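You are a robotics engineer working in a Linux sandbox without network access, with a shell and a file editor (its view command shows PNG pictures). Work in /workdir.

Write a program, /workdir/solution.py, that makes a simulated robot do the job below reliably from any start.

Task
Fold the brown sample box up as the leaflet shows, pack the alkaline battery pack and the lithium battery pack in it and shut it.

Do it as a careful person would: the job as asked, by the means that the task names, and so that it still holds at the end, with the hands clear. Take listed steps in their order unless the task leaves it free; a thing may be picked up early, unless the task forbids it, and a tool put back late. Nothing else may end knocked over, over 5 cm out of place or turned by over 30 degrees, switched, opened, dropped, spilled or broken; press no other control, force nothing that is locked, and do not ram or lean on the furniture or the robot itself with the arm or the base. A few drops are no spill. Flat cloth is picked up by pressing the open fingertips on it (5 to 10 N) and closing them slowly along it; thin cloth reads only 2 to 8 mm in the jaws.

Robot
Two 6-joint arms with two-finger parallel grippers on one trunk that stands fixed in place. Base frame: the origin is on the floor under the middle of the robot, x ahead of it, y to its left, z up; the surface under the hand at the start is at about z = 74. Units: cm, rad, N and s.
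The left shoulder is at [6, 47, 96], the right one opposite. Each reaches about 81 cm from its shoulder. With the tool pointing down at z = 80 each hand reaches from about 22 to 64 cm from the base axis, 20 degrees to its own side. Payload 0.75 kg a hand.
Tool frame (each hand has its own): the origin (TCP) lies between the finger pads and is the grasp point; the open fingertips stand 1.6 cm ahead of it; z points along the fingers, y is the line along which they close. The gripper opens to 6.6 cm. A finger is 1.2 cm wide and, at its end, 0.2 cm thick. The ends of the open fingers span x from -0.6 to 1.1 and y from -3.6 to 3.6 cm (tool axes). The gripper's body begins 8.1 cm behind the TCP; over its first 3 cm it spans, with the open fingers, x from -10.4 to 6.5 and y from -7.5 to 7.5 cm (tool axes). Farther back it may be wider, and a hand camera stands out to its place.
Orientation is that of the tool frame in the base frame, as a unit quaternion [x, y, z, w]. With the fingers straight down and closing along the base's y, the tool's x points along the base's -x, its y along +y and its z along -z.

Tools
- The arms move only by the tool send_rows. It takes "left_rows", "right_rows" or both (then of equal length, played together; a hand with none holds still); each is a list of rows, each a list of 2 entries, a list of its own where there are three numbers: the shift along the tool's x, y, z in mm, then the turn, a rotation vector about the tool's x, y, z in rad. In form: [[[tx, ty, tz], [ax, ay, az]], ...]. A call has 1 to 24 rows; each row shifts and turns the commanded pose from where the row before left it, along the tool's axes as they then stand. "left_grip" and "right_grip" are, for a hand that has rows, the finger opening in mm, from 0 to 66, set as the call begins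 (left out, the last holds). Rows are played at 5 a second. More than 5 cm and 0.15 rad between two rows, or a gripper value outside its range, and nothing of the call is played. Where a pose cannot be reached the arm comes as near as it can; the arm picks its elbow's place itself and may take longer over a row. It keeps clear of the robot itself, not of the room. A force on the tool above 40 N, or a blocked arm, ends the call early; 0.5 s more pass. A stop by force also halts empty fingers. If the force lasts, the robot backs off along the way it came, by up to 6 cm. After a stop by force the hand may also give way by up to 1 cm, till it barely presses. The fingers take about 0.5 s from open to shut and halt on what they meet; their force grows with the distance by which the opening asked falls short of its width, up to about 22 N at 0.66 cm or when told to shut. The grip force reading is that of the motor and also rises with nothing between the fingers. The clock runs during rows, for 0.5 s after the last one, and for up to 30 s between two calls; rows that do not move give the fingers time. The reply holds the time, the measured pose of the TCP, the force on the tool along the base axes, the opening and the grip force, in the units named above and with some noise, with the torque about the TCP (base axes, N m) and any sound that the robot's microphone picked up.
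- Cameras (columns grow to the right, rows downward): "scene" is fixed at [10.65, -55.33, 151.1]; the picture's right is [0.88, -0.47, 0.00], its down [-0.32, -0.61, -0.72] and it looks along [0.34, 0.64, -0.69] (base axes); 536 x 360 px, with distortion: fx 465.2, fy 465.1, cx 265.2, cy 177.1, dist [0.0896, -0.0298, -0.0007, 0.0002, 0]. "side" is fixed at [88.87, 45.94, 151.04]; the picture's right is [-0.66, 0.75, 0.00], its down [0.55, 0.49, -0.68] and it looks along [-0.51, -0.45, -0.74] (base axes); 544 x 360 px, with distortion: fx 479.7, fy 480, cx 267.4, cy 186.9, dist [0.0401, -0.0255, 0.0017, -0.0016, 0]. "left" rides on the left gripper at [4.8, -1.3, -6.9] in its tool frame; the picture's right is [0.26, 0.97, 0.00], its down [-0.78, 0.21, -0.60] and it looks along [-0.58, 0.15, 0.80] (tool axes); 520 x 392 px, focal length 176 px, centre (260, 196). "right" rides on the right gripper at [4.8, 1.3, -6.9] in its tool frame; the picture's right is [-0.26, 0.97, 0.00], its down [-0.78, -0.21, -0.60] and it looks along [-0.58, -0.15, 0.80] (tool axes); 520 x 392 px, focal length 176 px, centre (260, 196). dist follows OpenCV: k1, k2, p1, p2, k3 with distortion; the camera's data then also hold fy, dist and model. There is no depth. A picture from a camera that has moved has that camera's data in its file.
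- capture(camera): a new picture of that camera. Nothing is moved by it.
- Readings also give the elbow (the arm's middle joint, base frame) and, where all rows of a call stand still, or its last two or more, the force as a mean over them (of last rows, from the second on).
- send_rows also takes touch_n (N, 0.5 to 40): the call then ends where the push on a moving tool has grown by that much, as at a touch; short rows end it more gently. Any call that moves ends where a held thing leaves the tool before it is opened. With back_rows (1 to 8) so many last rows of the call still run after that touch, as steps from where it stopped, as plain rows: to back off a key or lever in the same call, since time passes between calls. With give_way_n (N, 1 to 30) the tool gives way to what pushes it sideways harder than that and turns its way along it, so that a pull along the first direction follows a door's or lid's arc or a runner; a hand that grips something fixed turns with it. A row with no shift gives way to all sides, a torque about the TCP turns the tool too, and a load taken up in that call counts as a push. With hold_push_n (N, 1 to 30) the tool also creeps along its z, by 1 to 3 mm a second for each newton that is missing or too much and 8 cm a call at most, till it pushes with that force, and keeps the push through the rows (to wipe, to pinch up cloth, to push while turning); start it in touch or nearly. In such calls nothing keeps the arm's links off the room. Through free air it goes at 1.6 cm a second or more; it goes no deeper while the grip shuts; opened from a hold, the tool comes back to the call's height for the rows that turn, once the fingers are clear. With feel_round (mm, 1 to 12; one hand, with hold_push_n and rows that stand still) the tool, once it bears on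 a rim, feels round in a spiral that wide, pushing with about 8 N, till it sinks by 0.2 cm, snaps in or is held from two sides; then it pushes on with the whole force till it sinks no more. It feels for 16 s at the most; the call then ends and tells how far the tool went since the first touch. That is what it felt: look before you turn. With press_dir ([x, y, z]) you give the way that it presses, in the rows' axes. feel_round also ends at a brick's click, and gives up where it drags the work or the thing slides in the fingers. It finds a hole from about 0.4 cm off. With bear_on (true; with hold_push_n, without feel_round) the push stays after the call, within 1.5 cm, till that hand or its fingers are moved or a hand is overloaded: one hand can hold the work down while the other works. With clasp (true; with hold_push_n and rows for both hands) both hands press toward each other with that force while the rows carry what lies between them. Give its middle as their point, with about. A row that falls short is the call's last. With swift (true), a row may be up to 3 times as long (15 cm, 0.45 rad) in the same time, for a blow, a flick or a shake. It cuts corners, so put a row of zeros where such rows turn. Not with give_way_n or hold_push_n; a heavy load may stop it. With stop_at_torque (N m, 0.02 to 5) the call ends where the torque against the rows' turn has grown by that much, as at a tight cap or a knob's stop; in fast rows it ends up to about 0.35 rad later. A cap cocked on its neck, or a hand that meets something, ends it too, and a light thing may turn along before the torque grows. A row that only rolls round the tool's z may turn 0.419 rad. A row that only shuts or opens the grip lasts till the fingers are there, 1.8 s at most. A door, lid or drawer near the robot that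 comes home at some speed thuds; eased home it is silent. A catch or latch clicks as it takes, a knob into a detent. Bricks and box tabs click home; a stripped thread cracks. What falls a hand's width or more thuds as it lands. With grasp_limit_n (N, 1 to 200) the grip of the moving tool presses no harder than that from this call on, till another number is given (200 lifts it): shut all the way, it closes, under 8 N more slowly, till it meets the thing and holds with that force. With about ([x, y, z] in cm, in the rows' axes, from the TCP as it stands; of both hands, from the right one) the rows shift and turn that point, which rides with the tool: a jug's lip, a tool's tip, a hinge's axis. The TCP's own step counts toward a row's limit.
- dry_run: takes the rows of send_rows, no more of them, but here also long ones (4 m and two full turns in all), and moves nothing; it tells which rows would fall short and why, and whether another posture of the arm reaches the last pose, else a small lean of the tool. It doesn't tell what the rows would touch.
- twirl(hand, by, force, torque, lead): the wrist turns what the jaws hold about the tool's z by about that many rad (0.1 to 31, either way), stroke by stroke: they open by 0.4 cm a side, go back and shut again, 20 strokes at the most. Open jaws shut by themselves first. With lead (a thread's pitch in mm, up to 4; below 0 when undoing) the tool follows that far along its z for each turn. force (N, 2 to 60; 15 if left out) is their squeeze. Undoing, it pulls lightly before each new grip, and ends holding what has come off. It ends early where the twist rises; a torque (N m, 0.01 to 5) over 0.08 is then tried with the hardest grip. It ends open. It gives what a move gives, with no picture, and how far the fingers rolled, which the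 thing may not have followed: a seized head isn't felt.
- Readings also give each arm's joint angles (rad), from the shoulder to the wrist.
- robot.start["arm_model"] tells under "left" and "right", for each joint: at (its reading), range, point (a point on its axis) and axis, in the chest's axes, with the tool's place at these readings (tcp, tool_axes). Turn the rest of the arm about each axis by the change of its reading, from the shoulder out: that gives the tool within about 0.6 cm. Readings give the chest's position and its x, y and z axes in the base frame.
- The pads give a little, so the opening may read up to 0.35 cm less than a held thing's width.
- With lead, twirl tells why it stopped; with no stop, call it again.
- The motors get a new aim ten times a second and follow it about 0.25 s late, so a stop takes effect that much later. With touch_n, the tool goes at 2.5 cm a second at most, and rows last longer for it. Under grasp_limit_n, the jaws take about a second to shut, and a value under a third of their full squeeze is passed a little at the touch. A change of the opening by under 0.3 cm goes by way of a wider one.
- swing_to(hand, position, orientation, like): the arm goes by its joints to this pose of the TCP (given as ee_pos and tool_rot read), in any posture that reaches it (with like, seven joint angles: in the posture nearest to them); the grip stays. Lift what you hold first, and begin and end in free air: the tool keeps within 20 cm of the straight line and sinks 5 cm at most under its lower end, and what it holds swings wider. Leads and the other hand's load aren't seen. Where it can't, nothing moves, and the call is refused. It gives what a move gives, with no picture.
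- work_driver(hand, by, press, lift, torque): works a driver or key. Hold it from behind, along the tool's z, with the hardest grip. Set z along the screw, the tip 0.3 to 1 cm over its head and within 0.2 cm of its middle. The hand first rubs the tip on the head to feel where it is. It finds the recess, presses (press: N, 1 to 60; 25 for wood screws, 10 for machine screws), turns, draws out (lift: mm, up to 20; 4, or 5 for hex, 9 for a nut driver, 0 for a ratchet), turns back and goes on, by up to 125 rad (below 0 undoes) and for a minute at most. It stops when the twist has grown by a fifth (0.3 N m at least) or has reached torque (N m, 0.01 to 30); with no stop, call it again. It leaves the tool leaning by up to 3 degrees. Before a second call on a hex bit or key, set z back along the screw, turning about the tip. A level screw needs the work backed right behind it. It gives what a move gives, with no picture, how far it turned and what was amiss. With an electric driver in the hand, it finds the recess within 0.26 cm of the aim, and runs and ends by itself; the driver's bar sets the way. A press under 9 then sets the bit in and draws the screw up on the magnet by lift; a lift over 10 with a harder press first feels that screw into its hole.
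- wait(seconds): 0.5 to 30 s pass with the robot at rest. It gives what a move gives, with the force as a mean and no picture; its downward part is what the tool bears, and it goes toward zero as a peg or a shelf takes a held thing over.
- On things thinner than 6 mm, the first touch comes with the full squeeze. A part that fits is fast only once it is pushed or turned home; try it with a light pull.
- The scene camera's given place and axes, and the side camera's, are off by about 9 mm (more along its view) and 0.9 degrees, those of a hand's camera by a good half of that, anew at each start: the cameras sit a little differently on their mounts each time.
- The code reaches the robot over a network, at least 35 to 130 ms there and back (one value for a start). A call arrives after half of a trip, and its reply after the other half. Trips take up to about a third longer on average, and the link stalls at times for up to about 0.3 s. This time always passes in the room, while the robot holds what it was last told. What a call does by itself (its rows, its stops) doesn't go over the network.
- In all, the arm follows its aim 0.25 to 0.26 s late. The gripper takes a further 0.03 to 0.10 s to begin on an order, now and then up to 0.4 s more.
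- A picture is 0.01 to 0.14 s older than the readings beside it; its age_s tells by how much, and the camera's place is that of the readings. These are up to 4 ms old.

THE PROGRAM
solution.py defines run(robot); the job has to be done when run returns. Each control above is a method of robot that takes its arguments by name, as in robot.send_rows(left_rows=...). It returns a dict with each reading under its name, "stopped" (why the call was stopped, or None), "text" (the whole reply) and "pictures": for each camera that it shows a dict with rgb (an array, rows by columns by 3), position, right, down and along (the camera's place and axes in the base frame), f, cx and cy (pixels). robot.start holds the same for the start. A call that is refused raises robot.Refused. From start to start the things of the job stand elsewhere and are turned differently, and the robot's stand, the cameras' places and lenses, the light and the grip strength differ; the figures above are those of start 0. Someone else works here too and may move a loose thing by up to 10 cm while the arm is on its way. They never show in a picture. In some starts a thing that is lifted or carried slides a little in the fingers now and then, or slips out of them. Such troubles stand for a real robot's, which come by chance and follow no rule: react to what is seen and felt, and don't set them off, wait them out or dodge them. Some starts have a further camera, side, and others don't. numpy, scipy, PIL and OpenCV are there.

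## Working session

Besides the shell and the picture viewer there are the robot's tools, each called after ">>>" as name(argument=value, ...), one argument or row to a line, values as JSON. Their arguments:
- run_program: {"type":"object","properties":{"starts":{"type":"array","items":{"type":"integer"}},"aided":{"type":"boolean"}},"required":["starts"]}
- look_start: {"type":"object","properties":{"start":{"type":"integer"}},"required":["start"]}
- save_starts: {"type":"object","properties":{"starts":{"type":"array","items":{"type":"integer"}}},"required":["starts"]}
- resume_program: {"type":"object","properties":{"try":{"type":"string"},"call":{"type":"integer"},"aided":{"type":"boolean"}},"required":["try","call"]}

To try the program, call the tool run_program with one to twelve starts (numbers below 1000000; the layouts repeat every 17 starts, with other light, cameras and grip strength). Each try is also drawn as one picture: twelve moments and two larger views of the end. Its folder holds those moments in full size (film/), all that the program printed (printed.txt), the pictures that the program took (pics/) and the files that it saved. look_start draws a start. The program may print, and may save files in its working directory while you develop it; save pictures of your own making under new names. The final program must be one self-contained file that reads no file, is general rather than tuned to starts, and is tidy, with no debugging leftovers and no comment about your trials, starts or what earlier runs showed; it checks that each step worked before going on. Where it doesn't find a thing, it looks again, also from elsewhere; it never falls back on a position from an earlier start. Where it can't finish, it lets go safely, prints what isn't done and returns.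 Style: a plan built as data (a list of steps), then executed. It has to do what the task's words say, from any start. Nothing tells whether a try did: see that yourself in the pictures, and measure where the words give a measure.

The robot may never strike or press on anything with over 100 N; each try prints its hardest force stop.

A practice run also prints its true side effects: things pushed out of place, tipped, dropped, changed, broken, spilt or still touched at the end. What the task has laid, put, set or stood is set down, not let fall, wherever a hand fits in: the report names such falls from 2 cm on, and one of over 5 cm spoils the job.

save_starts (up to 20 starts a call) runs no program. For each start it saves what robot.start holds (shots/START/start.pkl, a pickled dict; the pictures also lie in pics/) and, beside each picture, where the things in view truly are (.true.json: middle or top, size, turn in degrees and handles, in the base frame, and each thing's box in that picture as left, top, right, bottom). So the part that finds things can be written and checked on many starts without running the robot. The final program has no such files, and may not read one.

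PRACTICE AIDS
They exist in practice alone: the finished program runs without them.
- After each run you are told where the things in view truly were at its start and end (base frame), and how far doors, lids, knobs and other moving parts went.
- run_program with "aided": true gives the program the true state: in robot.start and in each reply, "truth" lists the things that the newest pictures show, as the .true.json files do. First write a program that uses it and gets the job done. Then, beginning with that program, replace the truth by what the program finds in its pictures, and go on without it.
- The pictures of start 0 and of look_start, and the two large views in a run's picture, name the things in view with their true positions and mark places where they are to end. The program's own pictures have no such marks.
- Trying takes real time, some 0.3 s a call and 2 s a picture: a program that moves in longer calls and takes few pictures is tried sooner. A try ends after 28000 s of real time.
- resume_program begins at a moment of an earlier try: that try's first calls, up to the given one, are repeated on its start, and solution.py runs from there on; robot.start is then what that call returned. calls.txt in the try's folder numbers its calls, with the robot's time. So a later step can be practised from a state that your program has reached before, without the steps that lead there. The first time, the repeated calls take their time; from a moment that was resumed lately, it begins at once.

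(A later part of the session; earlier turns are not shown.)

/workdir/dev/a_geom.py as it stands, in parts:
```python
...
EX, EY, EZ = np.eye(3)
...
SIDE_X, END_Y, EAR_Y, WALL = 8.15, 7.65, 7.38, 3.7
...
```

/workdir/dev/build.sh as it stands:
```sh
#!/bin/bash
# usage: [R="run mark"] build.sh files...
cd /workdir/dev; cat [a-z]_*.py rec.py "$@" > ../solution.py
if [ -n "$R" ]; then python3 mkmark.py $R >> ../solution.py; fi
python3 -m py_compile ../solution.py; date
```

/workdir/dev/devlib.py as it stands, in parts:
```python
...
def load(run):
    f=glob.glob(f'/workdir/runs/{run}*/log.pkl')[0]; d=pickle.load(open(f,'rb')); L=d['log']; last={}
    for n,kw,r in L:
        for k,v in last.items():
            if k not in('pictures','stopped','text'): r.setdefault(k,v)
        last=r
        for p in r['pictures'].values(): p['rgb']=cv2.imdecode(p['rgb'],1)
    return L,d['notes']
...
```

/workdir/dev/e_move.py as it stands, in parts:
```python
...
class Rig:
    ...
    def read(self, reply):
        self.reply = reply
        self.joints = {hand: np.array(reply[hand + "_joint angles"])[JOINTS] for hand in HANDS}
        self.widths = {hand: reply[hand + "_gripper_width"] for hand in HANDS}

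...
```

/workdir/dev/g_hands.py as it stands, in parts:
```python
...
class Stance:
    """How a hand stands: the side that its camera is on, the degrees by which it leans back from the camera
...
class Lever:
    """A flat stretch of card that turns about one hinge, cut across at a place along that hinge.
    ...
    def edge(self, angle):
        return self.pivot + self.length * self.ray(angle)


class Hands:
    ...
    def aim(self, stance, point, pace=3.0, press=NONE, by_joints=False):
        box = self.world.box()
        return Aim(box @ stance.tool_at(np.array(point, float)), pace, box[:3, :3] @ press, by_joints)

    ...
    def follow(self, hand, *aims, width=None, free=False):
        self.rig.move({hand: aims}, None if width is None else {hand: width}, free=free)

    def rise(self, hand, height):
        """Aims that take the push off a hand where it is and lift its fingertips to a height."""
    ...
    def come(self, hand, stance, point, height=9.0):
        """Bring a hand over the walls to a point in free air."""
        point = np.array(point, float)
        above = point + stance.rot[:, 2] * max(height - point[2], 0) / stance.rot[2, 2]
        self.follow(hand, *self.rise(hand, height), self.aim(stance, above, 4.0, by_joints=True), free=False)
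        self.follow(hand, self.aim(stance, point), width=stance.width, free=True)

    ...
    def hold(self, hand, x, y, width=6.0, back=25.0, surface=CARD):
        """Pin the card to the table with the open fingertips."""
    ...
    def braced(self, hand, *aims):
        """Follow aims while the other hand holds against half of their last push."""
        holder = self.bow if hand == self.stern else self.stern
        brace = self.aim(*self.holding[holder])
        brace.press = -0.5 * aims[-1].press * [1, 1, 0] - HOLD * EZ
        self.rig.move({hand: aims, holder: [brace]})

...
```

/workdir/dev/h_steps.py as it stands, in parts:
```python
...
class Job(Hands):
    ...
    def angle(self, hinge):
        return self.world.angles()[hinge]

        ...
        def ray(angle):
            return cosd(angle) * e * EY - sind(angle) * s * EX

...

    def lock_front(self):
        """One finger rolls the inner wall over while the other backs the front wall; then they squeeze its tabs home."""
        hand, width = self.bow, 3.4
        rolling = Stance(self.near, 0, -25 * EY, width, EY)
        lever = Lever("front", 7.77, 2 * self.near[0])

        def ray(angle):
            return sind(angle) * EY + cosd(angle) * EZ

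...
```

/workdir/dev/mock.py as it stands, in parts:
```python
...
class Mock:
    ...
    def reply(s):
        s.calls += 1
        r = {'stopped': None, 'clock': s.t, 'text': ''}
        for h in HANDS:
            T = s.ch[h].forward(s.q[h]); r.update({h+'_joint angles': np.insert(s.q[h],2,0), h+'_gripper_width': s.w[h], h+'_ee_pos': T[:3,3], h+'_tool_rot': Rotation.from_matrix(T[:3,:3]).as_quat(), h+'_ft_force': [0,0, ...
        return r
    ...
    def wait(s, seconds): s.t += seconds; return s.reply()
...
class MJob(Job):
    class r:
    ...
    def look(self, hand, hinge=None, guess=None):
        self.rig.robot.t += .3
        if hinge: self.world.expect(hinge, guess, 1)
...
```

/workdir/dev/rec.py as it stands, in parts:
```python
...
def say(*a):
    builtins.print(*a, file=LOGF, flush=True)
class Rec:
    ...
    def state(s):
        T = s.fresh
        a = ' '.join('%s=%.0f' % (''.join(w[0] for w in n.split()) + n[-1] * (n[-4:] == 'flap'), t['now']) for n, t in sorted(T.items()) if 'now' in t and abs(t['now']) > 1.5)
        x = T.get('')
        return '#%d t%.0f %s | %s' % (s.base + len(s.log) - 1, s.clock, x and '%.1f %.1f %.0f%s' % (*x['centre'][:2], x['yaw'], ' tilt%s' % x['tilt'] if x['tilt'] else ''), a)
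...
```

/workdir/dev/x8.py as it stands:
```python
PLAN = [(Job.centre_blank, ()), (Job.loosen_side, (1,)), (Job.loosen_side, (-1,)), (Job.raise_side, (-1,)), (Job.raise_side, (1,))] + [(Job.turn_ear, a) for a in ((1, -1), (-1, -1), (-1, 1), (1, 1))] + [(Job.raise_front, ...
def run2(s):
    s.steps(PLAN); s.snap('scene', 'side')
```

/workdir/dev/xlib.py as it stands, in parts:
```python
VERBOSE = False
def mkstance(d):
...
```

```bash
cd /workdir; ls start0 start0/pics runs v | head -100; cat dev/mock.py dev/m1.py dev/devlib.py dev/mont.py dev/an8.py dev/mkmark.py
```

```text
runs:
002_start1
003_start6
004_start14
004_start2
004_start6
005_start6
006_start13
006_start2
006_start6
007_start6
008_start6
009_start6
010_start6
011_start6
012_start6
013_start6
014_start6
015_start0
015_start6
016_start16
017_start6
018_start6
019_start6
020_start6
021_start6
022_start6
023_start6
024_start6

start0:
pics

start0/pics:
000_left.json
000_left.png
000_right.json
000_right.png
000_scene.json
000_scene.png
000_side.json
000_side.png

v:
a.png
all_left_0.png
all_left_1.png
all_right_0.png
all_right_1.png
all_scene_0.png
all_scene_1.png
all_side_0.png
all_side_1.png
ortho.png
s0_left.png
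s0_right.png
s0_scene.png
s0_side.png
from clear import *
import json
def truth(s):
    T={}
    for f in glob.glob(f'/workdir/shots/{s}/pics/*.true.json'):
        T.update({t['name']:t for t in json.load(open(f))['things']})
    return T
class Mock:
    class Refused(Exception): pass
    def __init__(s, n):
        s.start = pickle.load(open(f'/workdir/shots/{n}/start.pkl','rb')); s.ch = {h: Chain(s.start,h) for h in HANDS}
        s.q = {h: np.array(s.start[h+'_joint angles'])[JOINTS] for h in HANDS}; s.cmd = {h: s.ch[h].forward(s.q[h]) for h in HANDS}
        s.w = {h: 6.6 for h in HANDS}; s.t = 0; s.job = None; s.worst = {}; s.calls = 0; s.frames=[]
    def reply(s):
        s.calls += 1
        r = {'stopped': None, 'clock': s.t, 'text': ''}
        for h in HANDS:
            T = s.ch[h].forward(s.q[h]); r.update({h+'_joint angles': np.insert(s.q[h],2,0), h+'_gripper_width': s.w[h], h+'_ee_pos': T[:3,3], h+'_tool_rot': Rotation.from_matrix(T[:3,:3]).as_quat(), h+'_ft_force': [0,0,0], h+'_grasp_force': 0})
        return r
    def note(s, k, v, info):
        if k not in s.worst or v < s.worst[k][0]: s.worst[k] = (round(float(v),1), str(info), s.calls)
    def check(s):
        if s.job is None: return
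        w = s.job.world; B = inverse(w.box()); S = {}
        for h in HANDS:
            T, P, _ = s.ch[h].links(s.q[h]); S[h] = spheres(h, B@T, s.w[h], apply(B,P))
            s.note(h[0]+'reach', 60.6-np.linalg.norm(P[4]-P[1]), ''); s.note(h[0]+'lim', np.degrees(np.minimum(s.q[h]-s.ch[h].low, s.ch[h].high-s.q[h]).min()), np.degrees(s.q[h]).round())
            s.note(h[0]+'wrist', np.degrees(abs(s.q[h][4])), '')
        for h in HANDS:
            P = apply(w.box(), S[h][0]); s.note(h[0]+'plate', (np.hypot(np.maximum(P[:,0]-17.6,0), np.maximum(P[:,2]-83.5,0))-S[h][1]).min(), '')
        s.note('hands', *between(S['left'], S['right'])); C = cloud(w.angles())
        for h in HANDS: s.note(h[0]+'box', *to_box(S[h], C, ('tip','f1','f2')))
    def send_rows(s, left_rows=None, right_rows=None, left_grip=None, right_grip=None, **o):
        for h, g in (('left', left_grip), ('right', right_grip)):
            if g is not None: assert 0 <= g <= 66, g; s.w[h] = g/10
        n = len(left_rows or right_rows); assert n <= 24
        for i in range(n):
            for h, rows in (('left', left_rows), ('right', right_rows)):
                if rows:
                    a, b = map(np.array, rows[i]); assert np.linalg.norm(a) <= 50 and np.linalg.norm(b) <= .15
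                    s.cmd[h] = s.cmd[h]@pose(a/10, turn(b)); s.q[h], m = s.ch[h].solve(s.cmd[h], s.q[h])
            s.t += .2
            if i % 2 or i == n-1: s.check()
        s.t += .6; return s.reply()
    def swing_to(s, hand, position, orientation, like):
        s.cmd[hand] = pose(position, Rotation.from_quat(orientation).as_matrix()); s.q[hand] = s.ch[hand].solve(s.cmd[hand], np.array(like)[JOINTS])[0]; s.t += 2; return s.reply()
    def wait(s, seconds): s.t += seconds; return s.reply()
Arm.lead = lambda self, q, way, press: 0*q
import devlib; devlib.say = lambda *a: None
class MJob(Job):
    class r:
        state=lambda: ''
    def snap(self, *a): pass
    def look(self, hand, hinge=None, guess=None):
        self.rig.robot.t += .3
        if hinge: self.world.expect(hinge, guess, 1)
def report(m, name):
    print(name, 't=%.0f'%m.t, ' '.join('%s:%s%s'%(k,v[0],'('+v[1]+'#%d)'%v[2] if v[1] and v[0]<lim else '') for k,v in m.worst.items() for lim in [{'reach':3,'lim':12,'wrist':15,'box':1.5,'ands':2.5,'plate':2}[k[1:]]] if v[0]<lim or k=='hands')); m.worst = {}
from mock import *
exec(open(os.environ.get('X','x8.py')).read())
for n in map(int,sys.argv[1].split(',')):
    m=Mock(n); rig=Rig(m); t=truth(n)['brown sample box']; rig.world.place_box(*t['centre'][:2],np.radians(t['yaw'])); j=MJob(rig)
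    m.job=j; j.measure_room(); print(j.room)
    for f,a in PLAN[:int(sys.argv[2]) if len(sys.argv)>2 else 99]:
        try: f(j,*a)
        except Failed as e: print(e)
        report(m,f'{n} '+f.__name__+str(a))
import pickle, sys, glob, os, numpy as np, cv2
np.set_printoptions(precision=2,suppress=True,linewidth=200)
D='/workdir/dev/'
def source(files): return ''.join(open(D+f).read() for f in files)
def parts(): return sorted(os.path.basename(f) for f in glob.glob(D+'[a-z]_*.py'))
exec(compile(source(parts()),'sol','exec'))
def load(run):
    f=glob.glob(f'/workdir/runs/{run}*/log.pkl')[0]; d=pickle.load(open(f,'rb')); L=d['log']; last={}
    for n,kw,r in L:
        for k,v in last.items():
            if k not in('pictures','stopped','text'): r.setdefault(k,v)
        last=r
        for p in r['pictures'].values(): p['rgb']=cv2.imdecode(p['rgb'],1)
    return L,d['notes']
def view_of(r,cam):
    return View(cam,r['pictures'][cam],{h:np.array(r[h+'_joint angles'])[JOINTS] for h in HANDS},{h:r[h+'_gripper_width'] for h in HANDS})
def overlay(w,v,x=None,S=2,mask=True):
    x=w.x if x is None else x
    im=cv2.resize(v.lens['rgb'][...,::-1],None,fx=S,fy=S,interpolation=cv2.INTER_CUBIC); im=(255*(im/255.)**.8).astype(np.uint8)
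    m=robot_mask(w,v); e=Edges(w,v,x,m)
    for p,k in zip(e.pixels,e.kind): cv2.circle(im,tuple((((p+.5)*S-.5)*4).round().astype(int)),5,[(255,0,0),(0,160,0),(0,0,255)][k],-1,shift=2)
    if mask: cv2.drawContours(im,cv2.findContours(cv2.resize(m,None,fx=S,fy=S),cv2.RETR_LIST,cv2.CHAIN_APPROX_SIMPLE)[0],-1,(0,255,255),1)
    return im
def sheet(ims,cols,name='a'):
    H=max(i.shape[0] for i in ims);W=max(i.shape[1] for i in ims); out=np.zeros((H*-(-len(ims)//cols),W*cols,3),np.uint8)
    for k,i in enumerate(ims): out[k//cols*H:k//cols*H+i.shape[0],k%cols*W:k%cols*W+i.shape[1]]=i
    cv2.imwrite(f'/workdir/v/{name}.png',out)
import sys,cv2,numpy as np,glob,os
# usage: mont.py run scale cols names...
run=glob.glob(f'/workdir/runs/{sys.argv[1]}*')[0]; sc=float(sys.argv[2]); cols=int(sys.argv[3])
names=sys.argv[4:] or sorted(os.path.basename(f)[:-4] for f in glob.glob(run+'/pics/*.png') if not os.path.basename(f).startswith('000'))
ims=[]
for n in names:
    for f in sorted(glob.glob(f'{run}/pics/{n}*.png') or glob.glob(f'{run}/{n}*.png')):
        im=cv2.imread(f); c=np.zeros((392,560,3),np.uint8); h,w=min(392,im.shape[0]),min(560,im.shape[1]); c[:h,:w]=im[:h,:w]
        c=cv2.resize(c,None,fx=sc,fy=sc,interpolation=cv2.INTER_CUBIC if sc>1 else cv2.INTER_AREA)
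        c=(255*(c/255.)**0.8).astype(np.uint8)
        cv2.putText(c,os.path.basename(f)[:-4],(4,14),0,.5,(0,255,255),1); ims.append(c)
while len(ims)%cols: ims.append(np.zeros_like(ims[0]))
cv2.imwrite('/workdir/v/a.png',np.vstack([np.hstack(ims[i:i+cols]) for i in range(0,len(ims),cols)]))
from clear import *
L,N=load(sys.argv[1]); w=World(L[0][2])
for k in range(int(sys.argv[2]),int(sys.argv[3])):
    n,kw,r=L[k]
    S={}
    for h in HANDS:
        T,P,_=w.chains[h].links(np.array(r[h+'_joint angles'])[JOINTS]); S[h]=spheres(h,T,r[h+'_gripper_width'],P)
    t=[l for l in r['text'].split('\n') if not l.startswith(('left_','right_','clock','chest','truth'))]
    d=between(S['left'],S['right'])
    print(k,n,round(d[0],1),d[1],np.degrees(np.array(r['left_joint angles'])[JOINTS]).round(),' '.join(t)[:330])
from devlib import *
import base64
d=pickle.load(open(glob.glob(f'/workdir/runs/{sys.argv[1]}*/log.pkl')[0],'rb')); N=d['notes']; key=sys.argv[2]
if ('mark',key) in N: m=N['mark',key]
else:
    L,N=load(sys.argv[1]); k=int(key); st=dict(L[0][2]); w=World(st)
    st['pictures']={c:{a:v for a,v in p.items() if a!='rgb'} for c,p in st['pictures'].items()}
    cmd={h:w.chains[h].forward(np.array(st[h+'_joint angles'])[JOINTS]) for h in HANDS}; T={}
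    for n,kw,r in L[:k+1]:
        T.update({t['name'].replace('brown sample box', '').strip(): t for t in r.get('truth', [])})
        if n=='swing_to': cmd[kw['hand']]=pose(kw['position'],Rotation.from_quat(kw['orientation']).as_matrix())
        if n=='send_rows':
            for h in HANDS:
                for a,b in kw.get(h+'_rows',[]): cmd[h]=cmd[h]@pose(np.array(a)/10,turn(np.array(b)))
    x,cov=N[max(i for i in N if isinstance(i,int) and i<=k)]
    m={'start':st,'x':x,'cov':cov,'call':k,'truth':T}
    for h in HANDS: m[h]={'command':cmd[h]}
print('RESUME = %r'%base64.b64encode(pickle.dumps(m))); print('resume at call',m['call'],file=sys.stderr)
```

View /workdir/start0/pics/000_scene.png

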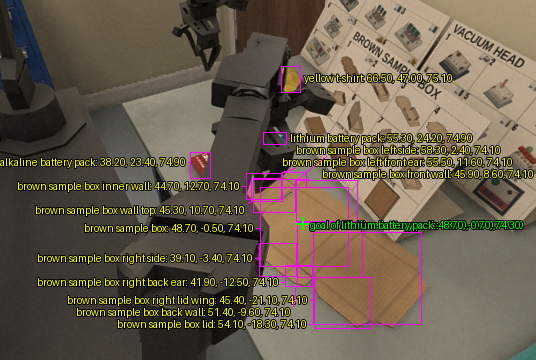

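```bash
cd /workdir; cat runs/024_start6/log.txt | tail -20; ls runs/024_start6 runs/024_start6/pics runs/024_start6/film; cat runs/023_start6/log.txt | tail -22; python3 - <<'E'
import json
d=json.load(open('/workdir/shots/6/pics/000_scene.true.json'))
for t in d['things']: print(t)
print([k for k in d])
E
```

```text
    s.steps(PLAN); s.snap('scene', 'side')
    ~~~~~~~^^^^^^
  File "solution.py", line 1119, in steps
    say('STEP', i, f.__name__, a); f(s, *a); s.done = i + 1; s.mark(str(i + 1))
                                   ~^^^^^^^
  File "solution.py", line 1019, in lock_front
    self.braced(hand, backing(25, 2.6, 3 * EY - 6 * EZ), backing(22, 1.4, 3 * EY - 6 * EZ), backing(0, 0.8, 3 * EY - 5 * EZ),
    ~~~~~~~~~~~^^^^^^^^^^^^^^^^^^^^^^^^^^^^^^^^^^^^^^^^^^^^^^^^^^^^^^^^^^^^^^^^^^^^^^^^^^^^^^^^^^^^^^^^^^^^^^^^^^^^^^^^^^^^^^
                backing(0, 0.8, NONE))
                ^^^^^^^^^^^^^^^^^^^^^^
  File "solution.py", line 1112, in braced
    Job.braced(s, hand, *aims); s.tell(hand, aims)
    ~~~~~~~~~~^^^^^^^^^^^^^^^^
  File "solution.py", line 847, in braced
    self.rig.move({hand: aims, holder: [brace]})
    ~~~~~~~~~~~~~^^^^^^^^^^^^^^^^^^^^^^^^^^^^^^^
  File "solution.py", line 713, in move
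    raise Failed(f"a move was stopped: {trouble}")
<run_path>.Failed: a move was stopped: stopped in row 8 (left hand): the force on the tool passed its limit at 40 N (the readings are from after the stop); the commanded pose is now the measured one

runs/024_start6:
calls.txt
film
film.png
log.pkl
log.txt
pics
printed.txt
solution.py

runs/024_start6/film:
00_342s.png
01_342s.png
02_342s.png
03_363s.png
04_363s.png
05_363s.png
06_363s.png
07_363s.png
08_363s.png
09_381s.png
10_381s.png
11_381s.png

runs/024_start6/pics:
196_left.json
196_left.png
200_right.json
200_right.png
206_left.json
206_left.png
208_left.json
208_left.png
         ~~~~^^^^^^^^^^^^
  File "solution.py", line 1127, in run2
    s.steps(PLAN); s.snap('scene', 'side')
    ~~~~~~~^^^^^^
  File "solution.py", line 1107, in steps
    say('STEP', i, f.__name__, a); f(s, *a); s.done = i + 1; s.mark(str(i + 1))
                                   ~^^^^^^^
  File "solution.py", line 1007, in lock_front
    self.braced(hand, backing(25, 2.6, 3 * EY - 6 * EZ), backing(22, 1.4, 3 * EY - 6 * EZ), backing(0, 0.8, 3 * EY - 5 * EZ),
    ~~~~~~~~~~~^^^^^^^^^^^^^^^^^^^^^^^^^^^^^^^^^^^^^^^^^^^^^^^^^^^^^^^^^^^^^^^^^^^^^^^^^^^^^^^^^^^^^^^^^^^^^^^^^^^^^^^^^^^^^^
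                backing(0, 0.8, NONE))
                ^^^^^^^^^^^^^^^^^^^^^^
  File "solution.py", line 1100, in braced
    Job.braced(s, hand, *aims); s.tell(hand, aims)
    ~~~~~~~~~~^^^^^^^^^^^^^^^^
  File "solution.py", line 837, in braced
    self.rig.move({hand: aims, holder: [brace]})
    ~~~~~~~~~~~~~^^^^^^^^^^^^^^^^^^^^^^^^^^^^^^^
  File "solution.py", line 713, in move
    raise Failed(f"a move was stopped: {trouble}")
<run_path>.Failed: a move was stopped: stopped in row 9 (left hand): the force on the tool passed its limit at 40 N (the readings are from after the stop); the commanded pose is now the measured one

{'name': 'brown sample box', 'centre': [43.4, -2.2, 74.1], 'size': [16.3, 15.3, 0.3], 'yaw': -176.0, 'tilt': 0, 'foot_top_z': [74.0, 74.3], 'box': [193, 191, 292, 255]}
{'name': 'alkaline battery pack', 'centre': [34.4, 30.0, 74.9], 'size': [10.8, 5.0, 1.9], 'yaw': 106.0, 'tilt': 0, 'foot_top_z': [74.0, 75.9], 'box': [150, 139, 188, 168]}
{'name': 'brown sample box inside', 'top': [43.4, -2.4, 74.3], 'size': [13.6, 11.6], 'yaw': -176.0}
{'name': 'lithium battery pack', 'centre': [49.7, 22.7, 74.9], 'size': [10.8, 5.0, 1.9], 'yaw': 64.0, 'tilt': 0, 'foot_top_z': [74.0, 75.9], 'box': [219, 142, 244, 170]}
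{'name': 'brown sample box right side', 'centre': [33.4, -2.9, 74.1], 'moves': 'turns', 'axis': [-0.07, 1.0, 0.0], 'pivot': [35.3, -2.8, 74.1], 'now': 0.0, 'shut_open': [90.0, 0.0], 'box': [177, 211, 219, 261]}
{'name': 'brown sample box right front ear', 'centre': [32.7, 6.6, 74.1], 'handles': [[33.0, 8.4, 74.1]], 'moves': 'turns', 'axis': [1.0, 0.07, 0.0], 'pivot': [32.8, 4.4, 74.1], 'now': 0.0, 'shut_open': [90.0, 0.0], 'box': [175, 200, 192, 216]}
{'name': 'brown sample box right back ear', 'centre': [34.1, -12.3, 74.1], 'handles': [[34.7, -13.8, 74.1]], 'moves': 'turns', 'axis': [-1.0, -0.07, 0.0], 'pivot': [33.9, -10.2, 74.1], 'now': 0.0, 'shut_open': [90.0, 0.0], 'box': [201, 254, 225, 274]}
{'name': 'brown sample box front wall', 'centre': [42.7, 7.3, 74.1], 'moves': 'turns', 'axis': [1.0, 0.07, 0.0], 'pivot': [42.8, 5.4, 74.1], 'now': -0.0, 'shut_open': [90.0, 0.0], 'box': [188, 183, 259, 211]}
{'name': 'brown sample box back wall', 'centre': [44.1, -11.7, 74.1], 'moves': 'turns', 'axis': [-1.0, -0.07, 0.0], 'pivot': [44.0, -9.8, 74.1], 'now': -0.0, 'shut_open': [90.0, 0.0], 'box': [219, 230, 301, 268]}
{'name': 'brown sample box wall top', 'centre': [42.6, 9.5, 74.1], 'moves': 'turns', 'axis': [1.0, 0.07, 0.0], 'pivot': [42.6, 9.1, 74.1], 'now': 0.0, 'shut_open': [90.0, 0.0], 'box': [188, 182, 252, 201]}
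{'name': 'brown sample box inner wall', 'centre': [42.4, 11.6, 74.1], 'handles': [[42.3, 12.6, 74.1]], 'moves': 'turns', 'axis': [1.0, 0.07, 0.0], 'pivot': [42.5, 9.8, 74.1], 'now': 0.0, 'shut_open': [90.0, 0.0], 'box': [185, 175, 251, 199]}
{'name': 'brown sample box left side', 'centre': [53.4, -1.5, 74.1], 'moves': 'turns', 'axis': [0.07, -1.0, 0.0], 'pivot': [51.5, -1.6, 74.1], 'now': 0.0, 'shut_open': [90.0, 0.0], 'box': [260, 188, 306, 229]}
{'name': 'brown sample box right lid wing', 'centre': [35.7, -21.6, 74.1], 'handles': [[35.1, -22.4, 74.1]], 'moves': 'turns', 'axis': [-0.07, 1.0, 0.0], 'pivot': [37.1, -21.2, 74.1], 'now': 0.0, 'shut_open': [90.0, 0.0], 'box': [222, 269, 259, 324]}
{'name': 'yellow t-shirt', 'centre': [61.5, 42.0, 75.1], 'corners': [[50.6, 51.3, 75.4], [50.4, 32.1, 75.0], [72.8, 31.4, 74.9], [72.7, 52.0, 74.7]], 'top_z': 77.2, 'own_corners': [[73.5, 44.4, 75.3], [73.3, 37.8, 74.9], [64.7, 35.0, 74.9], [64.8, 49.2, 75.1]], 'lies_open': 0.27, 'neck': [74.0, 42.2, 74.8], 'box': [210, 96, 297, 140]}
{'name': 'brown sample box lid', 'centre': [44.8, -20.7, 74.1], 'moves': 'turns', 'axis': [-1.0, -0.07, 0.0], 'pivot': [44.2, -13.5, 74.1], 'now': -0.0, 'shut_open': [90.0, 0.0], 'box': [228, 242, 340, 325]}
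{'name': 'brown sample box left front ear', 'centre': [52.7, 8.1, 74.1], 'handles': [[51.8, 9.7, 74.1]], 'moves': 'turns', 'axis': [1.0, 0.07, 0.0], 'pivot': [52.9, 5.8, 74.1], 'now': 0.0, 'shut_open': [90.0, 0.0], 'box': [253, 179, 273, 192]}
['time_s', 'things']
```

```bash
cd /workdir; grep -v '^ *\(File\|~\|\^\|self\|s\.\|say\|Job\|try\|raise\|backing\)' runs/024_start6/log.txt | cut -c1-220; grep -v '^ *\(File\|~\|\^\|self\|s\.\|say\|Job\|try\|raise\|backing\)' runs/023_start6/log.txt | cut -c1-220; python3 dev/mont.py 024 1.3 2 196 200 206 208
```

```text
STEP 11 lock_front ()
   look right 0.77 40.5 -0.7 -0.04 183.1 #159 t364 40.1 -0.5 -177 | fw=42 lbe=83 ls=68 rbe=87 rfe=90 rs=76
  r 8.1 2.5 0.6 e 0.0 -0.2 0.8 F 7 5 29 #162 t369 40.0 -0.5 -178 | fw=42 lbe=83 ls=68 rbe=87 rfe=90 rs=90
   look left 0.67 40.5 -0.8 -0.04 182.5 #165 t372 40.0 -0.5 -178 | fw=42 lbe=83 ls=68 rbe=87 rfe=90 rs=90
  l 2.0 -6.4 3.8 e -0.1 -0.3 0.4 F 11 -18 18 #166 t378 40.0 -0.5 -178 | fw=93 iw=55 lbe=83 ls=71 rbe=87 rfe=149 rs=90 wt=26
Traceback (most recent call last):
<run_path>.Failed: a move was stopped: stopped in row 8 (left hand): the force on the tool passed its limit at 40 N (the readings are from after the stop); the commanded pose is now the measured one

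STEP 10 raise_front ()
  l 0.0 -12.9 2.0 e 0.1 0.5 0.2 F 8 -7 2 #152 t348 40.2 -0.5 -177 | fw=17 lbe=83 ls=68 rbe=87 rfe=90 rs=76
  l 0.0 -5.3 7.5 e -0.0 0.1 0.0 F 8 -11 3 #153 t352 40.1 -0.5 -177 | fw=86 iw=6 lbe=83 ls=68 rbe=87 rfe=90 rs=76 wt=7
  l -0.0 -13.9 8.6 e -0.1 -0.1 -0.2 F 1 1 -7 #155 t360 40.1 -0.5 -177 | fw=42 lbe=83 ls=68 rbe=87 rfe=90 rs=76
MARK 11 #156 t360 40.1 -0.5 -177 | fw=42 lbe=83 ls=68 rbe=87 rfe=90 rs=76
STEP 11 lock_front ()
   look left 0.67 40.5 -0.7 -0.03 182.3 #159 t363 40.1 -0.5 -177 | fw=42 lbe=83 lfe=87 ls=68 rbe=87 rfe=90 rs=76
  l 0.0 -6.4 3.8 e 0.2 0.6 0.3 F 7 -4 12 #160 t369 40.0 -1.0 -178 | fw=100 iw=12 lbe=83 lfe=130 ls=70 rbe=87 rfe=139 rs=74 wt=52
Traceback (most recent call last):
<run_path>.Failed: a move was stopped: stopped in row 9 (left hand): the force on the tool passed its limit at 40 N (the readings are from after the stop); the commanded pose is now the measured one
```

View /workdir/v/a.png

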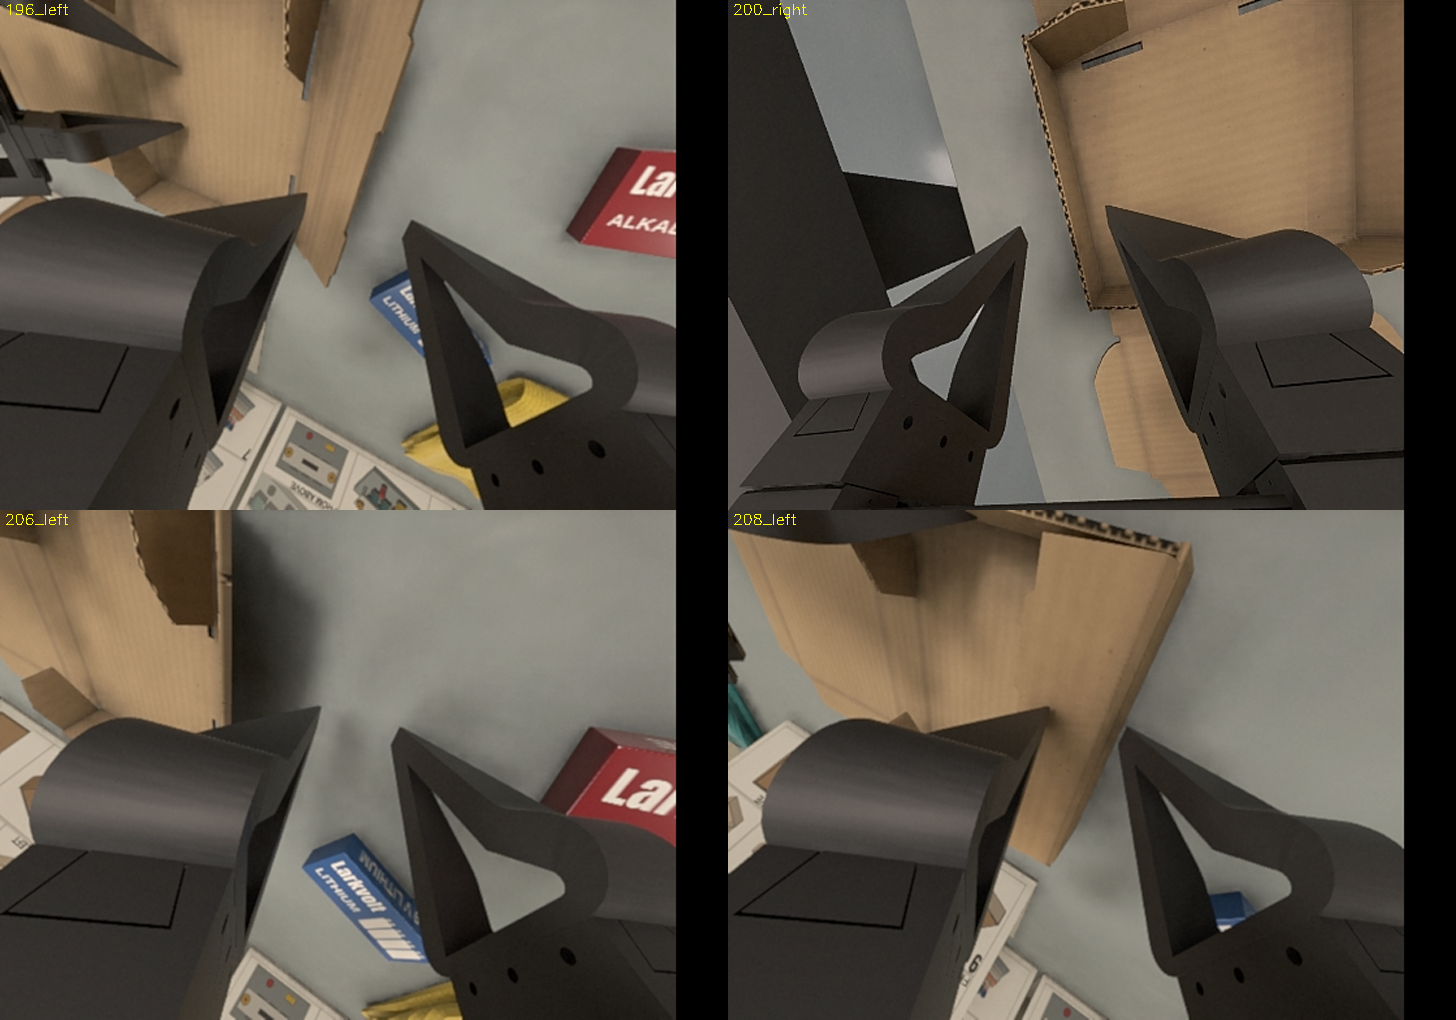

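```bash
cd /workdir/dev; python3 - <<'E'
s=open('h_steps.py').read()
i=s.index('    def lock_front(self):')
s=s[:i]+'''    def crimp_front(self):
        """Grip the part of the front wall that is rolled over and bend it, so that the roll will not load the ears."""
        hand, lever, start = self.bow, Lever("front", 4.05), self.angle("front")

        def grip(angle, lean, back=0.0, force=0.0, pace=1.0):
            stance = Stance(self.near, 0, -lean * EY)
            return self.aim(stance, lever.edge(angle) + back * lever.ray(90 - lean), pace, -force * lever.ray(angle + 90))

        self.hold(self.stern, 0, 5.5, width=4.0, back=35)
        self.come(hand, Stance(self.near, 0, -30 * EY, 3.6), lever.edge(start) + 5.5 * lever.ray(start + 5))
        self.look(hand)
        self.follow(hand, grip(start + 5, 30))
        self.follow(hand, *[grip(start + 5, 30)] * 4, width=0)
        self.braced(hand, grip(start, 15, force=7), grip(15, -30, force=9))
        self.rig.wait(5)
        self.look(hand)
        self.braced(hand, grip(30, -5))
        self.follow(hand, *[grip(30, -5)] * 3, grip(30, -5, back=5.5, pace=2.0), width=3.4)
        self.look(hand, "top", 55)

    def lock_front(self):
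        """One finger rolls the inner wall over while the other backs the front wall; then they squeeze its tabs home."""
        hand, width, lever = self.bow, 3.4, Lever("front", WALL)
        rolling = Stance(self.near, 0, -22 * EY, width, EY)

        def upon(front, bend, force, clear=0.0):
            normal = lever.ray(front + bend + 90)
            return self.aim(rolling, lever.edge(front) + 3.0 * lever.ray(front + bend) - (0.3 + clear) * normal, 0.6, force * normal)

        def backing(lean, height, press):
            return self.aim(Stance(self.near, 0, -lean * EY, width, -EY), (0, -END_Y - 0.15, height), 0.5, press)

        front, bend = self.angle("front"), self.angle("top") + self.angle("inner")
        self.come(hand, rolling, lever.edge(front) + 3.0 * lever.ray(front + bend) - 1.8 * EY + 3 * EZ, 11)
        self.look(hand)
        self.braced(hand, upon(front, bend, 0, 1.6), *[upon(*state) for state in np.linspace((front, bend, 0), (87, 88, 8), 6)])
        self.look(hand)
        self.braced(hand, backing(22, 2.5, -9 * EZ), backing(-4, 2.5, -8 * EZ))
        self.look(hand)
        self.braced(hand, backing(-4, 0.9, -4 * EZ))
        self.look(hand)
        shut = self.aim(Stance(self.near, 0, 4 * EY), (0, -END_Y + 0.35, 0.9), 0.4)
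        self.follow(hand, *[shut] * 4, width=0)
        say(self.rig.reply["text"][-300:], self.rig.widths, self.r.state())
        self.look(hand)
        self.follow(hand, *[shut] * 3, width=3)
        self.follow(hand, *self.rise(hand, 9))
        self.look(hand)
'''
open('h_steps.py','w').write(s)
s=open('x8.py').read().replace("(Job.lock_front, ())","(Job.crimp_front, ()), (Job.lock_front, ())")
open('x8.py','w').write(s)
E
sed -i 's/^class MJob(Job):/say = lambda *a: None\nclass MJob(Job):/' mock.py
python3 m1.py 6,0,13 | grep -E 'front|room|\{'; python3 - <<'E'
import pickle
d=pickle.load(open('/workdir/runs/023_start6/log.pkl','rb'))
m=d['notes']['mark','11']; print(m['holding'], m['room'], m['done'])
E
```

```text
{1: np.float64(41.5), -1: 38}
6 raise_front() t=343 hands:4.9 rbox:0.9(f3-('ear', 1, 1)#109)
6 raise_front() t=343 
6 crimp_front() t=367 llim:9.1([ 51.  61.  52. -18.  92.  54.]#131) hands:4.5 lbox:0.6(f3-inner#133) rbox:0.9(f3-('ear', 1, 1)#124)
6 lock_front() t=385 hands:2.9 lbox:-1.2(f3-inner#139) rbox:1.1(f3-('ear', -1, 1)#135)
{1: np.float64(41.5), -1: 38}
0 raise_front() t=344 hands:4.9 rbox:0.9(f3-('ear', 1, 1)#109)
0 raise_front() t=344 
0 crimp_front() t=368 llim:9.1([ 51.  61.  52. -18.  92.  55.]#131) hands:4.5 lbox:0.6(f3-inner#133) rbox:0.9(f3-('ear', 1, 1)#124)
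0 lock_front() t=386 hands:2.9 lbox:-1.2(f3-inner#139) rbox:1.1(f3-('ear', -1, 1)#135)
{1: np.float64(41.5), -1: 38}
13 raise_front() t=343 hands:4.9 rbox:0.9(f3-('ear', 1, 1)#109)
13 raise_front() t=343 
13 crimp_front() t=367 llim:9.1([ 51.  61.  52. -18.  92.  55.]#131) hands:4.5 lbox:0.6(f3-inner#133) rbox:0.9(f3-('ear', 1, 1)#124)
13 lock_front() t=385 hands:2.9 lbox:-1.2(f3-inner#139) rbox:1.1(f3-('ear', -1, 1)#135)
{'right': ({'rot': array([[ 0.       , -1.       ,  0.       ],
       [-0.8660254,  0.       , -0.5      ],
       [ 0.5      ,  0.       , -0.8660254]]), 'width': 4.0, 'tip': array([0.15, 0.  , 1.6 ])}, array([0.  , 4.  , 0.25]))} {1: np.float64(41.5), -1: 38} 11
```

```bash
cd /workdir/dev; sed -i 's/^VERBOSE = False/VERBOSE = True/' xlib.py; R="023 11" ./build.sh xlib.py x8.py
cat > /workdir/dev/lg.sh <<'E'
#!/bin/bash
for d in /workdir/runs/$1*; do echo "== $d"; grep -v '^ *\(File\|~\|\^\|self\|s\.\|say\|Job\|try\|raise\|Traceback\|\.\.\.\)' $d/log.txt | cut -c1-${W:-200} | tail -${2:-40}; done
E
chmod +x /workdir/dev/lg.sh
```

```text
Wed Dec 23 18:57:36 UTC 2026resume at call 156
```

>>> resume_program(
  try="023_start6",
  call=156,
  aided=true,
)

```text
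start 6: the program ran to its end; ended at 400 s after 23 calls; force stops 1, the hardest at 40 N; side effects: sample box is still touched; sample box inner is still touched; picture: runs/025_start6/film.png
truly, at the start (base frame, cm): brown sample box middle [43.4, -2.2, 74.1], turned -176.0 degrees; alkaline battery pack middle [34.4, 30.0, 74.9], turned 106.0 degrees; brown sample box inside top [43.4, -2.4, 74.3], turned -176.0 degrees; lithium battery pack middle [49.7, 22.7, 74.9], turned 64.0 degrees; brown sample box right side middle [33.4, -2.9, 74.1], turned to 0.0 degrees (shut 90.0, open 0.0); brown sample box right front ear middle [32.7, 6.6, 74.1], turned to 0.0 degrees (shut 90.0, open 0.0); brown sample box right back ear middle [34.1, -12.3, 74.1], turned to 0.0 degrees (shut 90.0, open 0.0); brown sample box front wall middle [42.7, 7.3, 74.1], turned to -0.0 degrees (shut 90.0, open 0.0); brown sample box back wall middle [44.1, -11.7, 74.1], turned to -0.0 degrees (shut 90.0, open 0.0); brown sample box wall top middle [42.6, 9.5, 74.1], turned to 0.0 degrees (shut 90.0, open 0.0); brown sample box inner wall middle [42.4, 11.6, 74.1], turned to 0.0 degrees (shut 90.0, open 0.0); brown sample box left side middle [53.4, -1.5, 74.1], turned to 0.0 degrees (shut 90.0, open 0.0); brown sample box right lid wing middle [35.7, -21.6, 74.1], turned to 0.0 degrees (shut 90.0, open 0.0); yellow t-shirt middle [61.5, 42.0, 75.1], its own corners (two of the hem, then the upper outer ends) [[73.5, 44.4, 75.3], [73.3, 37.8, 74.9], [64.7, 35.0, 74.9], [64.8, 49.2, 75.1]], the middle of its top edge [74.0, 42.2, 74.8], 27% lying open; brown sample box lid middle [44.8, -20.7, 74.1], turned to -0.0 degrees (shut 90.0, open 0.0); brown sample box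 left front ear middle [52.7, 8.1, 74.1], turned to 0.0 degrees (shut 90.0, open 0.0)
truly, at the end (base frame, cm): brown sample box middle [40.0, -0.8, 74.1], turned -177.0 degrees; alkaline battery pack middle [34.4, 30.0, 74.9], turned 106.0 degrees; brown sample box inside top [40.0, -1.0, 74.3], turned -177.0 degrees; lithium battery pack middle [49.7, 22.7, 74.9], turned 64.0 degrees; brown sample box wall top middle [39.6, 6.3, 77.9], turned to 86.2 degrees (shut 90.0, open 0.0); brown sample box inner wall middle [39.7, 4.2, 77.8], turned to 4.1 degrees (shut 90.0, open 0.0); brown sample box back wall middle [40.5, -10.3, 74.1], turned to 0.2 degrees (shut 90.0, open 0.0); brown sample box front wall middle [39.5, 6.7, 76.0], turned to 92.7 degrees (shut 90.0, open 0.0); brown sample box right back ear middle [34.4, -8.6, 75.9], turned to 87.3 degrees (shut 90.0, open 0.0); brown sample box left back ear middle [46.4, -8.0, 75.9], turned to 82.6 degrees (shut 90.0, open 0.0); brown sample box right front ear middle [33.1, 4.5, 76.0], turned to 135.2 degrees (shut 90.0, open 0.0); brown sample box right side middle [31.9, -1.3, 76.0], turned to 90.8 degrees (shut 90.0, open 0.0); brown sample box left side middle [48.1, -0.3, 76.0], turned to 92.1 degrees (shut 90.0, open 0.0); brown sample box lid middle [41.1, -19.3, 74.2], turned to -0.2 degrees (shut 90.0, open 0.0); brown sample box right lid wing middle [32.0, -20.1, 74.2], turned to 1.1 degrees (shut 90.0, open 0.0); brown sample box left lid wing middle [50.2, -19.0, 74.2], turned to 1.1 degrees (shut 90.0, open 0.0)
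truly, parts that move: brown sample box right side turns from 90 (shut) to 0 (open) degrees: 0 at the start, 0 to 90.8 on the way, 90.8 at the end; brown sample box right front ear turns from 90 (shut) to 0 (open) degrees: 0 at the start, 0 to 135.7 on the way, 135.2 at the end; brown sample box right back ear turns from 90 (shut) to 0 (open) degrees: 0 at the start, 0 to 87.3 on the way, 87.3 at the end; brown sample box front wall turns from 90 (shut) to 0 (open) degrees: -0 at the start, -0 to 92.7 on the way, 92.7 at the end; brown sample box back wall turns from 90 (shut) to 0 (open) degrees: -0 at the start, -0 to 0.2 on the way, 0.2 at the end; brown sample box wall top turns from 90 (shut) to 0 (open) degrees: 0 at the start, 0 to 112.7 on the way, 86.2 at the end; brown sample box inner wall turns from 90 (shut) to 0 (open) degrees: 0 at the start, 0 to 7.1 on the way, 4.1 at the end; brown sample box left side turns from 90 (shut) to 0 (open) degrees: 0 at the start, 0 to 92.1 on the way, 92.1 at the end
on the tool passed its limit at 40 N (the readings are from after the stop); the commanded pose is now the measured one
```

```bash
cd /workdir; dev/lg.sh 025; ls runs/025_start6/pics | grep png; python3 dev/mont.py 025 1.0 3
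```

```text
== /workdir/runs/025_start6
STEP 11 crimp_front ()
   look right 0.90 40.5 -0.8 -0.05 182.7 #159 t364 40.1 -0.5 -177 | fw=42 lbe=83 lfe=87 ls=68 rbe=87 rfe=90 rs=76
  r -0.0 5.5 0.7 e 0.0 0.0 -0.3 F 2 0 22 #160 t367 40.1 -0.5 -177 | fw=42 lbe=83 lfe=87 ls=68 rbe=87 rfe=90 rs=76
   look left 0.97 40.4 -0.7 -0.06 182.7 #163 t369 40.1 -0.5 -177 | fw=42 lbe=83 lfe=87 ls=68 rbe=87 rfe=90 rs=76
  l 0.0 -10.4 3.1 e 0.0 -0.1 0.1 F 6 -6 4 #164 t372 40.1 -0.5 -177 | fw=42 lbe=83 lfe=87 ls=68 rbe=87 rfe=90 rs=76
  l 0.0 -10.4 3.1 e 0.1 0.1 0.0 F 3 -5 6 #165 t373 40.1 -0.5 -177 | fw=46 iw=6 lbe=83 lfe=87 ls=68 rbe=87 rfe=90 rs=76 wt=9
  l 0.0 -11.6 1.2 e 0.3 0.3 -0.5 F 6 -6 7 #166 t376 40.0 -0.5 -177 | iw=7 lbe=83 lfe=87 ls=68 rbe=87 rfe=90 rs=76 wt=111
   look left 0.45 40.4 -0.7 -0.06 182.7 #168 t381 40.0 -0.5 -177 | iw=6 lbe=83 lfe=87 ls=68 rbe=87 rfe=90 rs=76 wt=113
  l -0.0 -11.2 2.2 e 0.4 0.1 -0.3 F -10 15 -3 #169 t383 39.9 -0.5 -176 | fw=21 iw=3 lbe=83 lfe=87 ls=68 rbe=87 rfe=90 rs=76 wt=71
  l 0.0 -10.7 7.6 e 0.1 0.1 -0.2 F 1 -1 -6 #170 t385 39.9 -0.5 -176 | fw=21 lbe=83 lfe=87 ls=68 rbe=87 rfe=90 rs=76 wt=65
   look left 0.62 40.5 -0.6 -0.06 183.6 #171 t385 39.9 -0.5 -176 | fw=21 lbe=83 lfe=87 ls=68 rbe=87 rfe=90 rs=76 wt=65
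MARK 12 #171 t385 39.9 -0.5 -176 | fw=21 lbe=83 lfe=87 ls=68 rbe=87 rfe=90 rs=76 wt=65
STEP 12 lock_front ()
   look left 0.92 40.3 -0.8 -0.07 183.5 #174 t389 39.9 -0.5 -176 | fw=21 lbe=83 lfe=87 ls=68 rbe=87 rfe=89 rs=76 wt=65
  l 0.0 -6.5 3.7 e 0.1 0.0 -0.1 F 7 -8 10 #175 t395 39.8 -0.6 -176 | fw=86 iw=3 lbe=83 lfe=139 ls=81 rbe=87 rfe=124 rs=84 wt=86
   look left 0.92 40.0 -0.8 -0.07 183.6 #176 t395 39.8 -0.6 -176 | fw=86 iw=3 lbe=83 lfe=139 ls=81 rbe=87 rfe=124 rs=84 wt=86
  l -0.0 -6.1 2.4 e -0.2 0.2 1.6 F 14 -23 26 #177 t398 39.9 -0.7 -176 | fw=93 iw=4 lbe=83 lfe=155 ls=92 rbe=87 rfe=136 rs=91 wt=86
   look left 0.93 40.3 -0.8 -0.08 183.4 #178 t398 39.9 -0.7 -176 | fw=93 iw=4 lbe=83 lfe=155 ls=92 rbe=87 rfe=136 rs=91 wt=86
<run_path>.Failed: a move was stopped: stopped in row 6 (left hand): the force on the tool passed its limit at 40 N (the readings are from after the stop); the commanded pose is now the measured one

197_left.png
200_right.png
204_left.png
210_left.png
213_left.png
216_left.png
218_left.png
220_left.png
```

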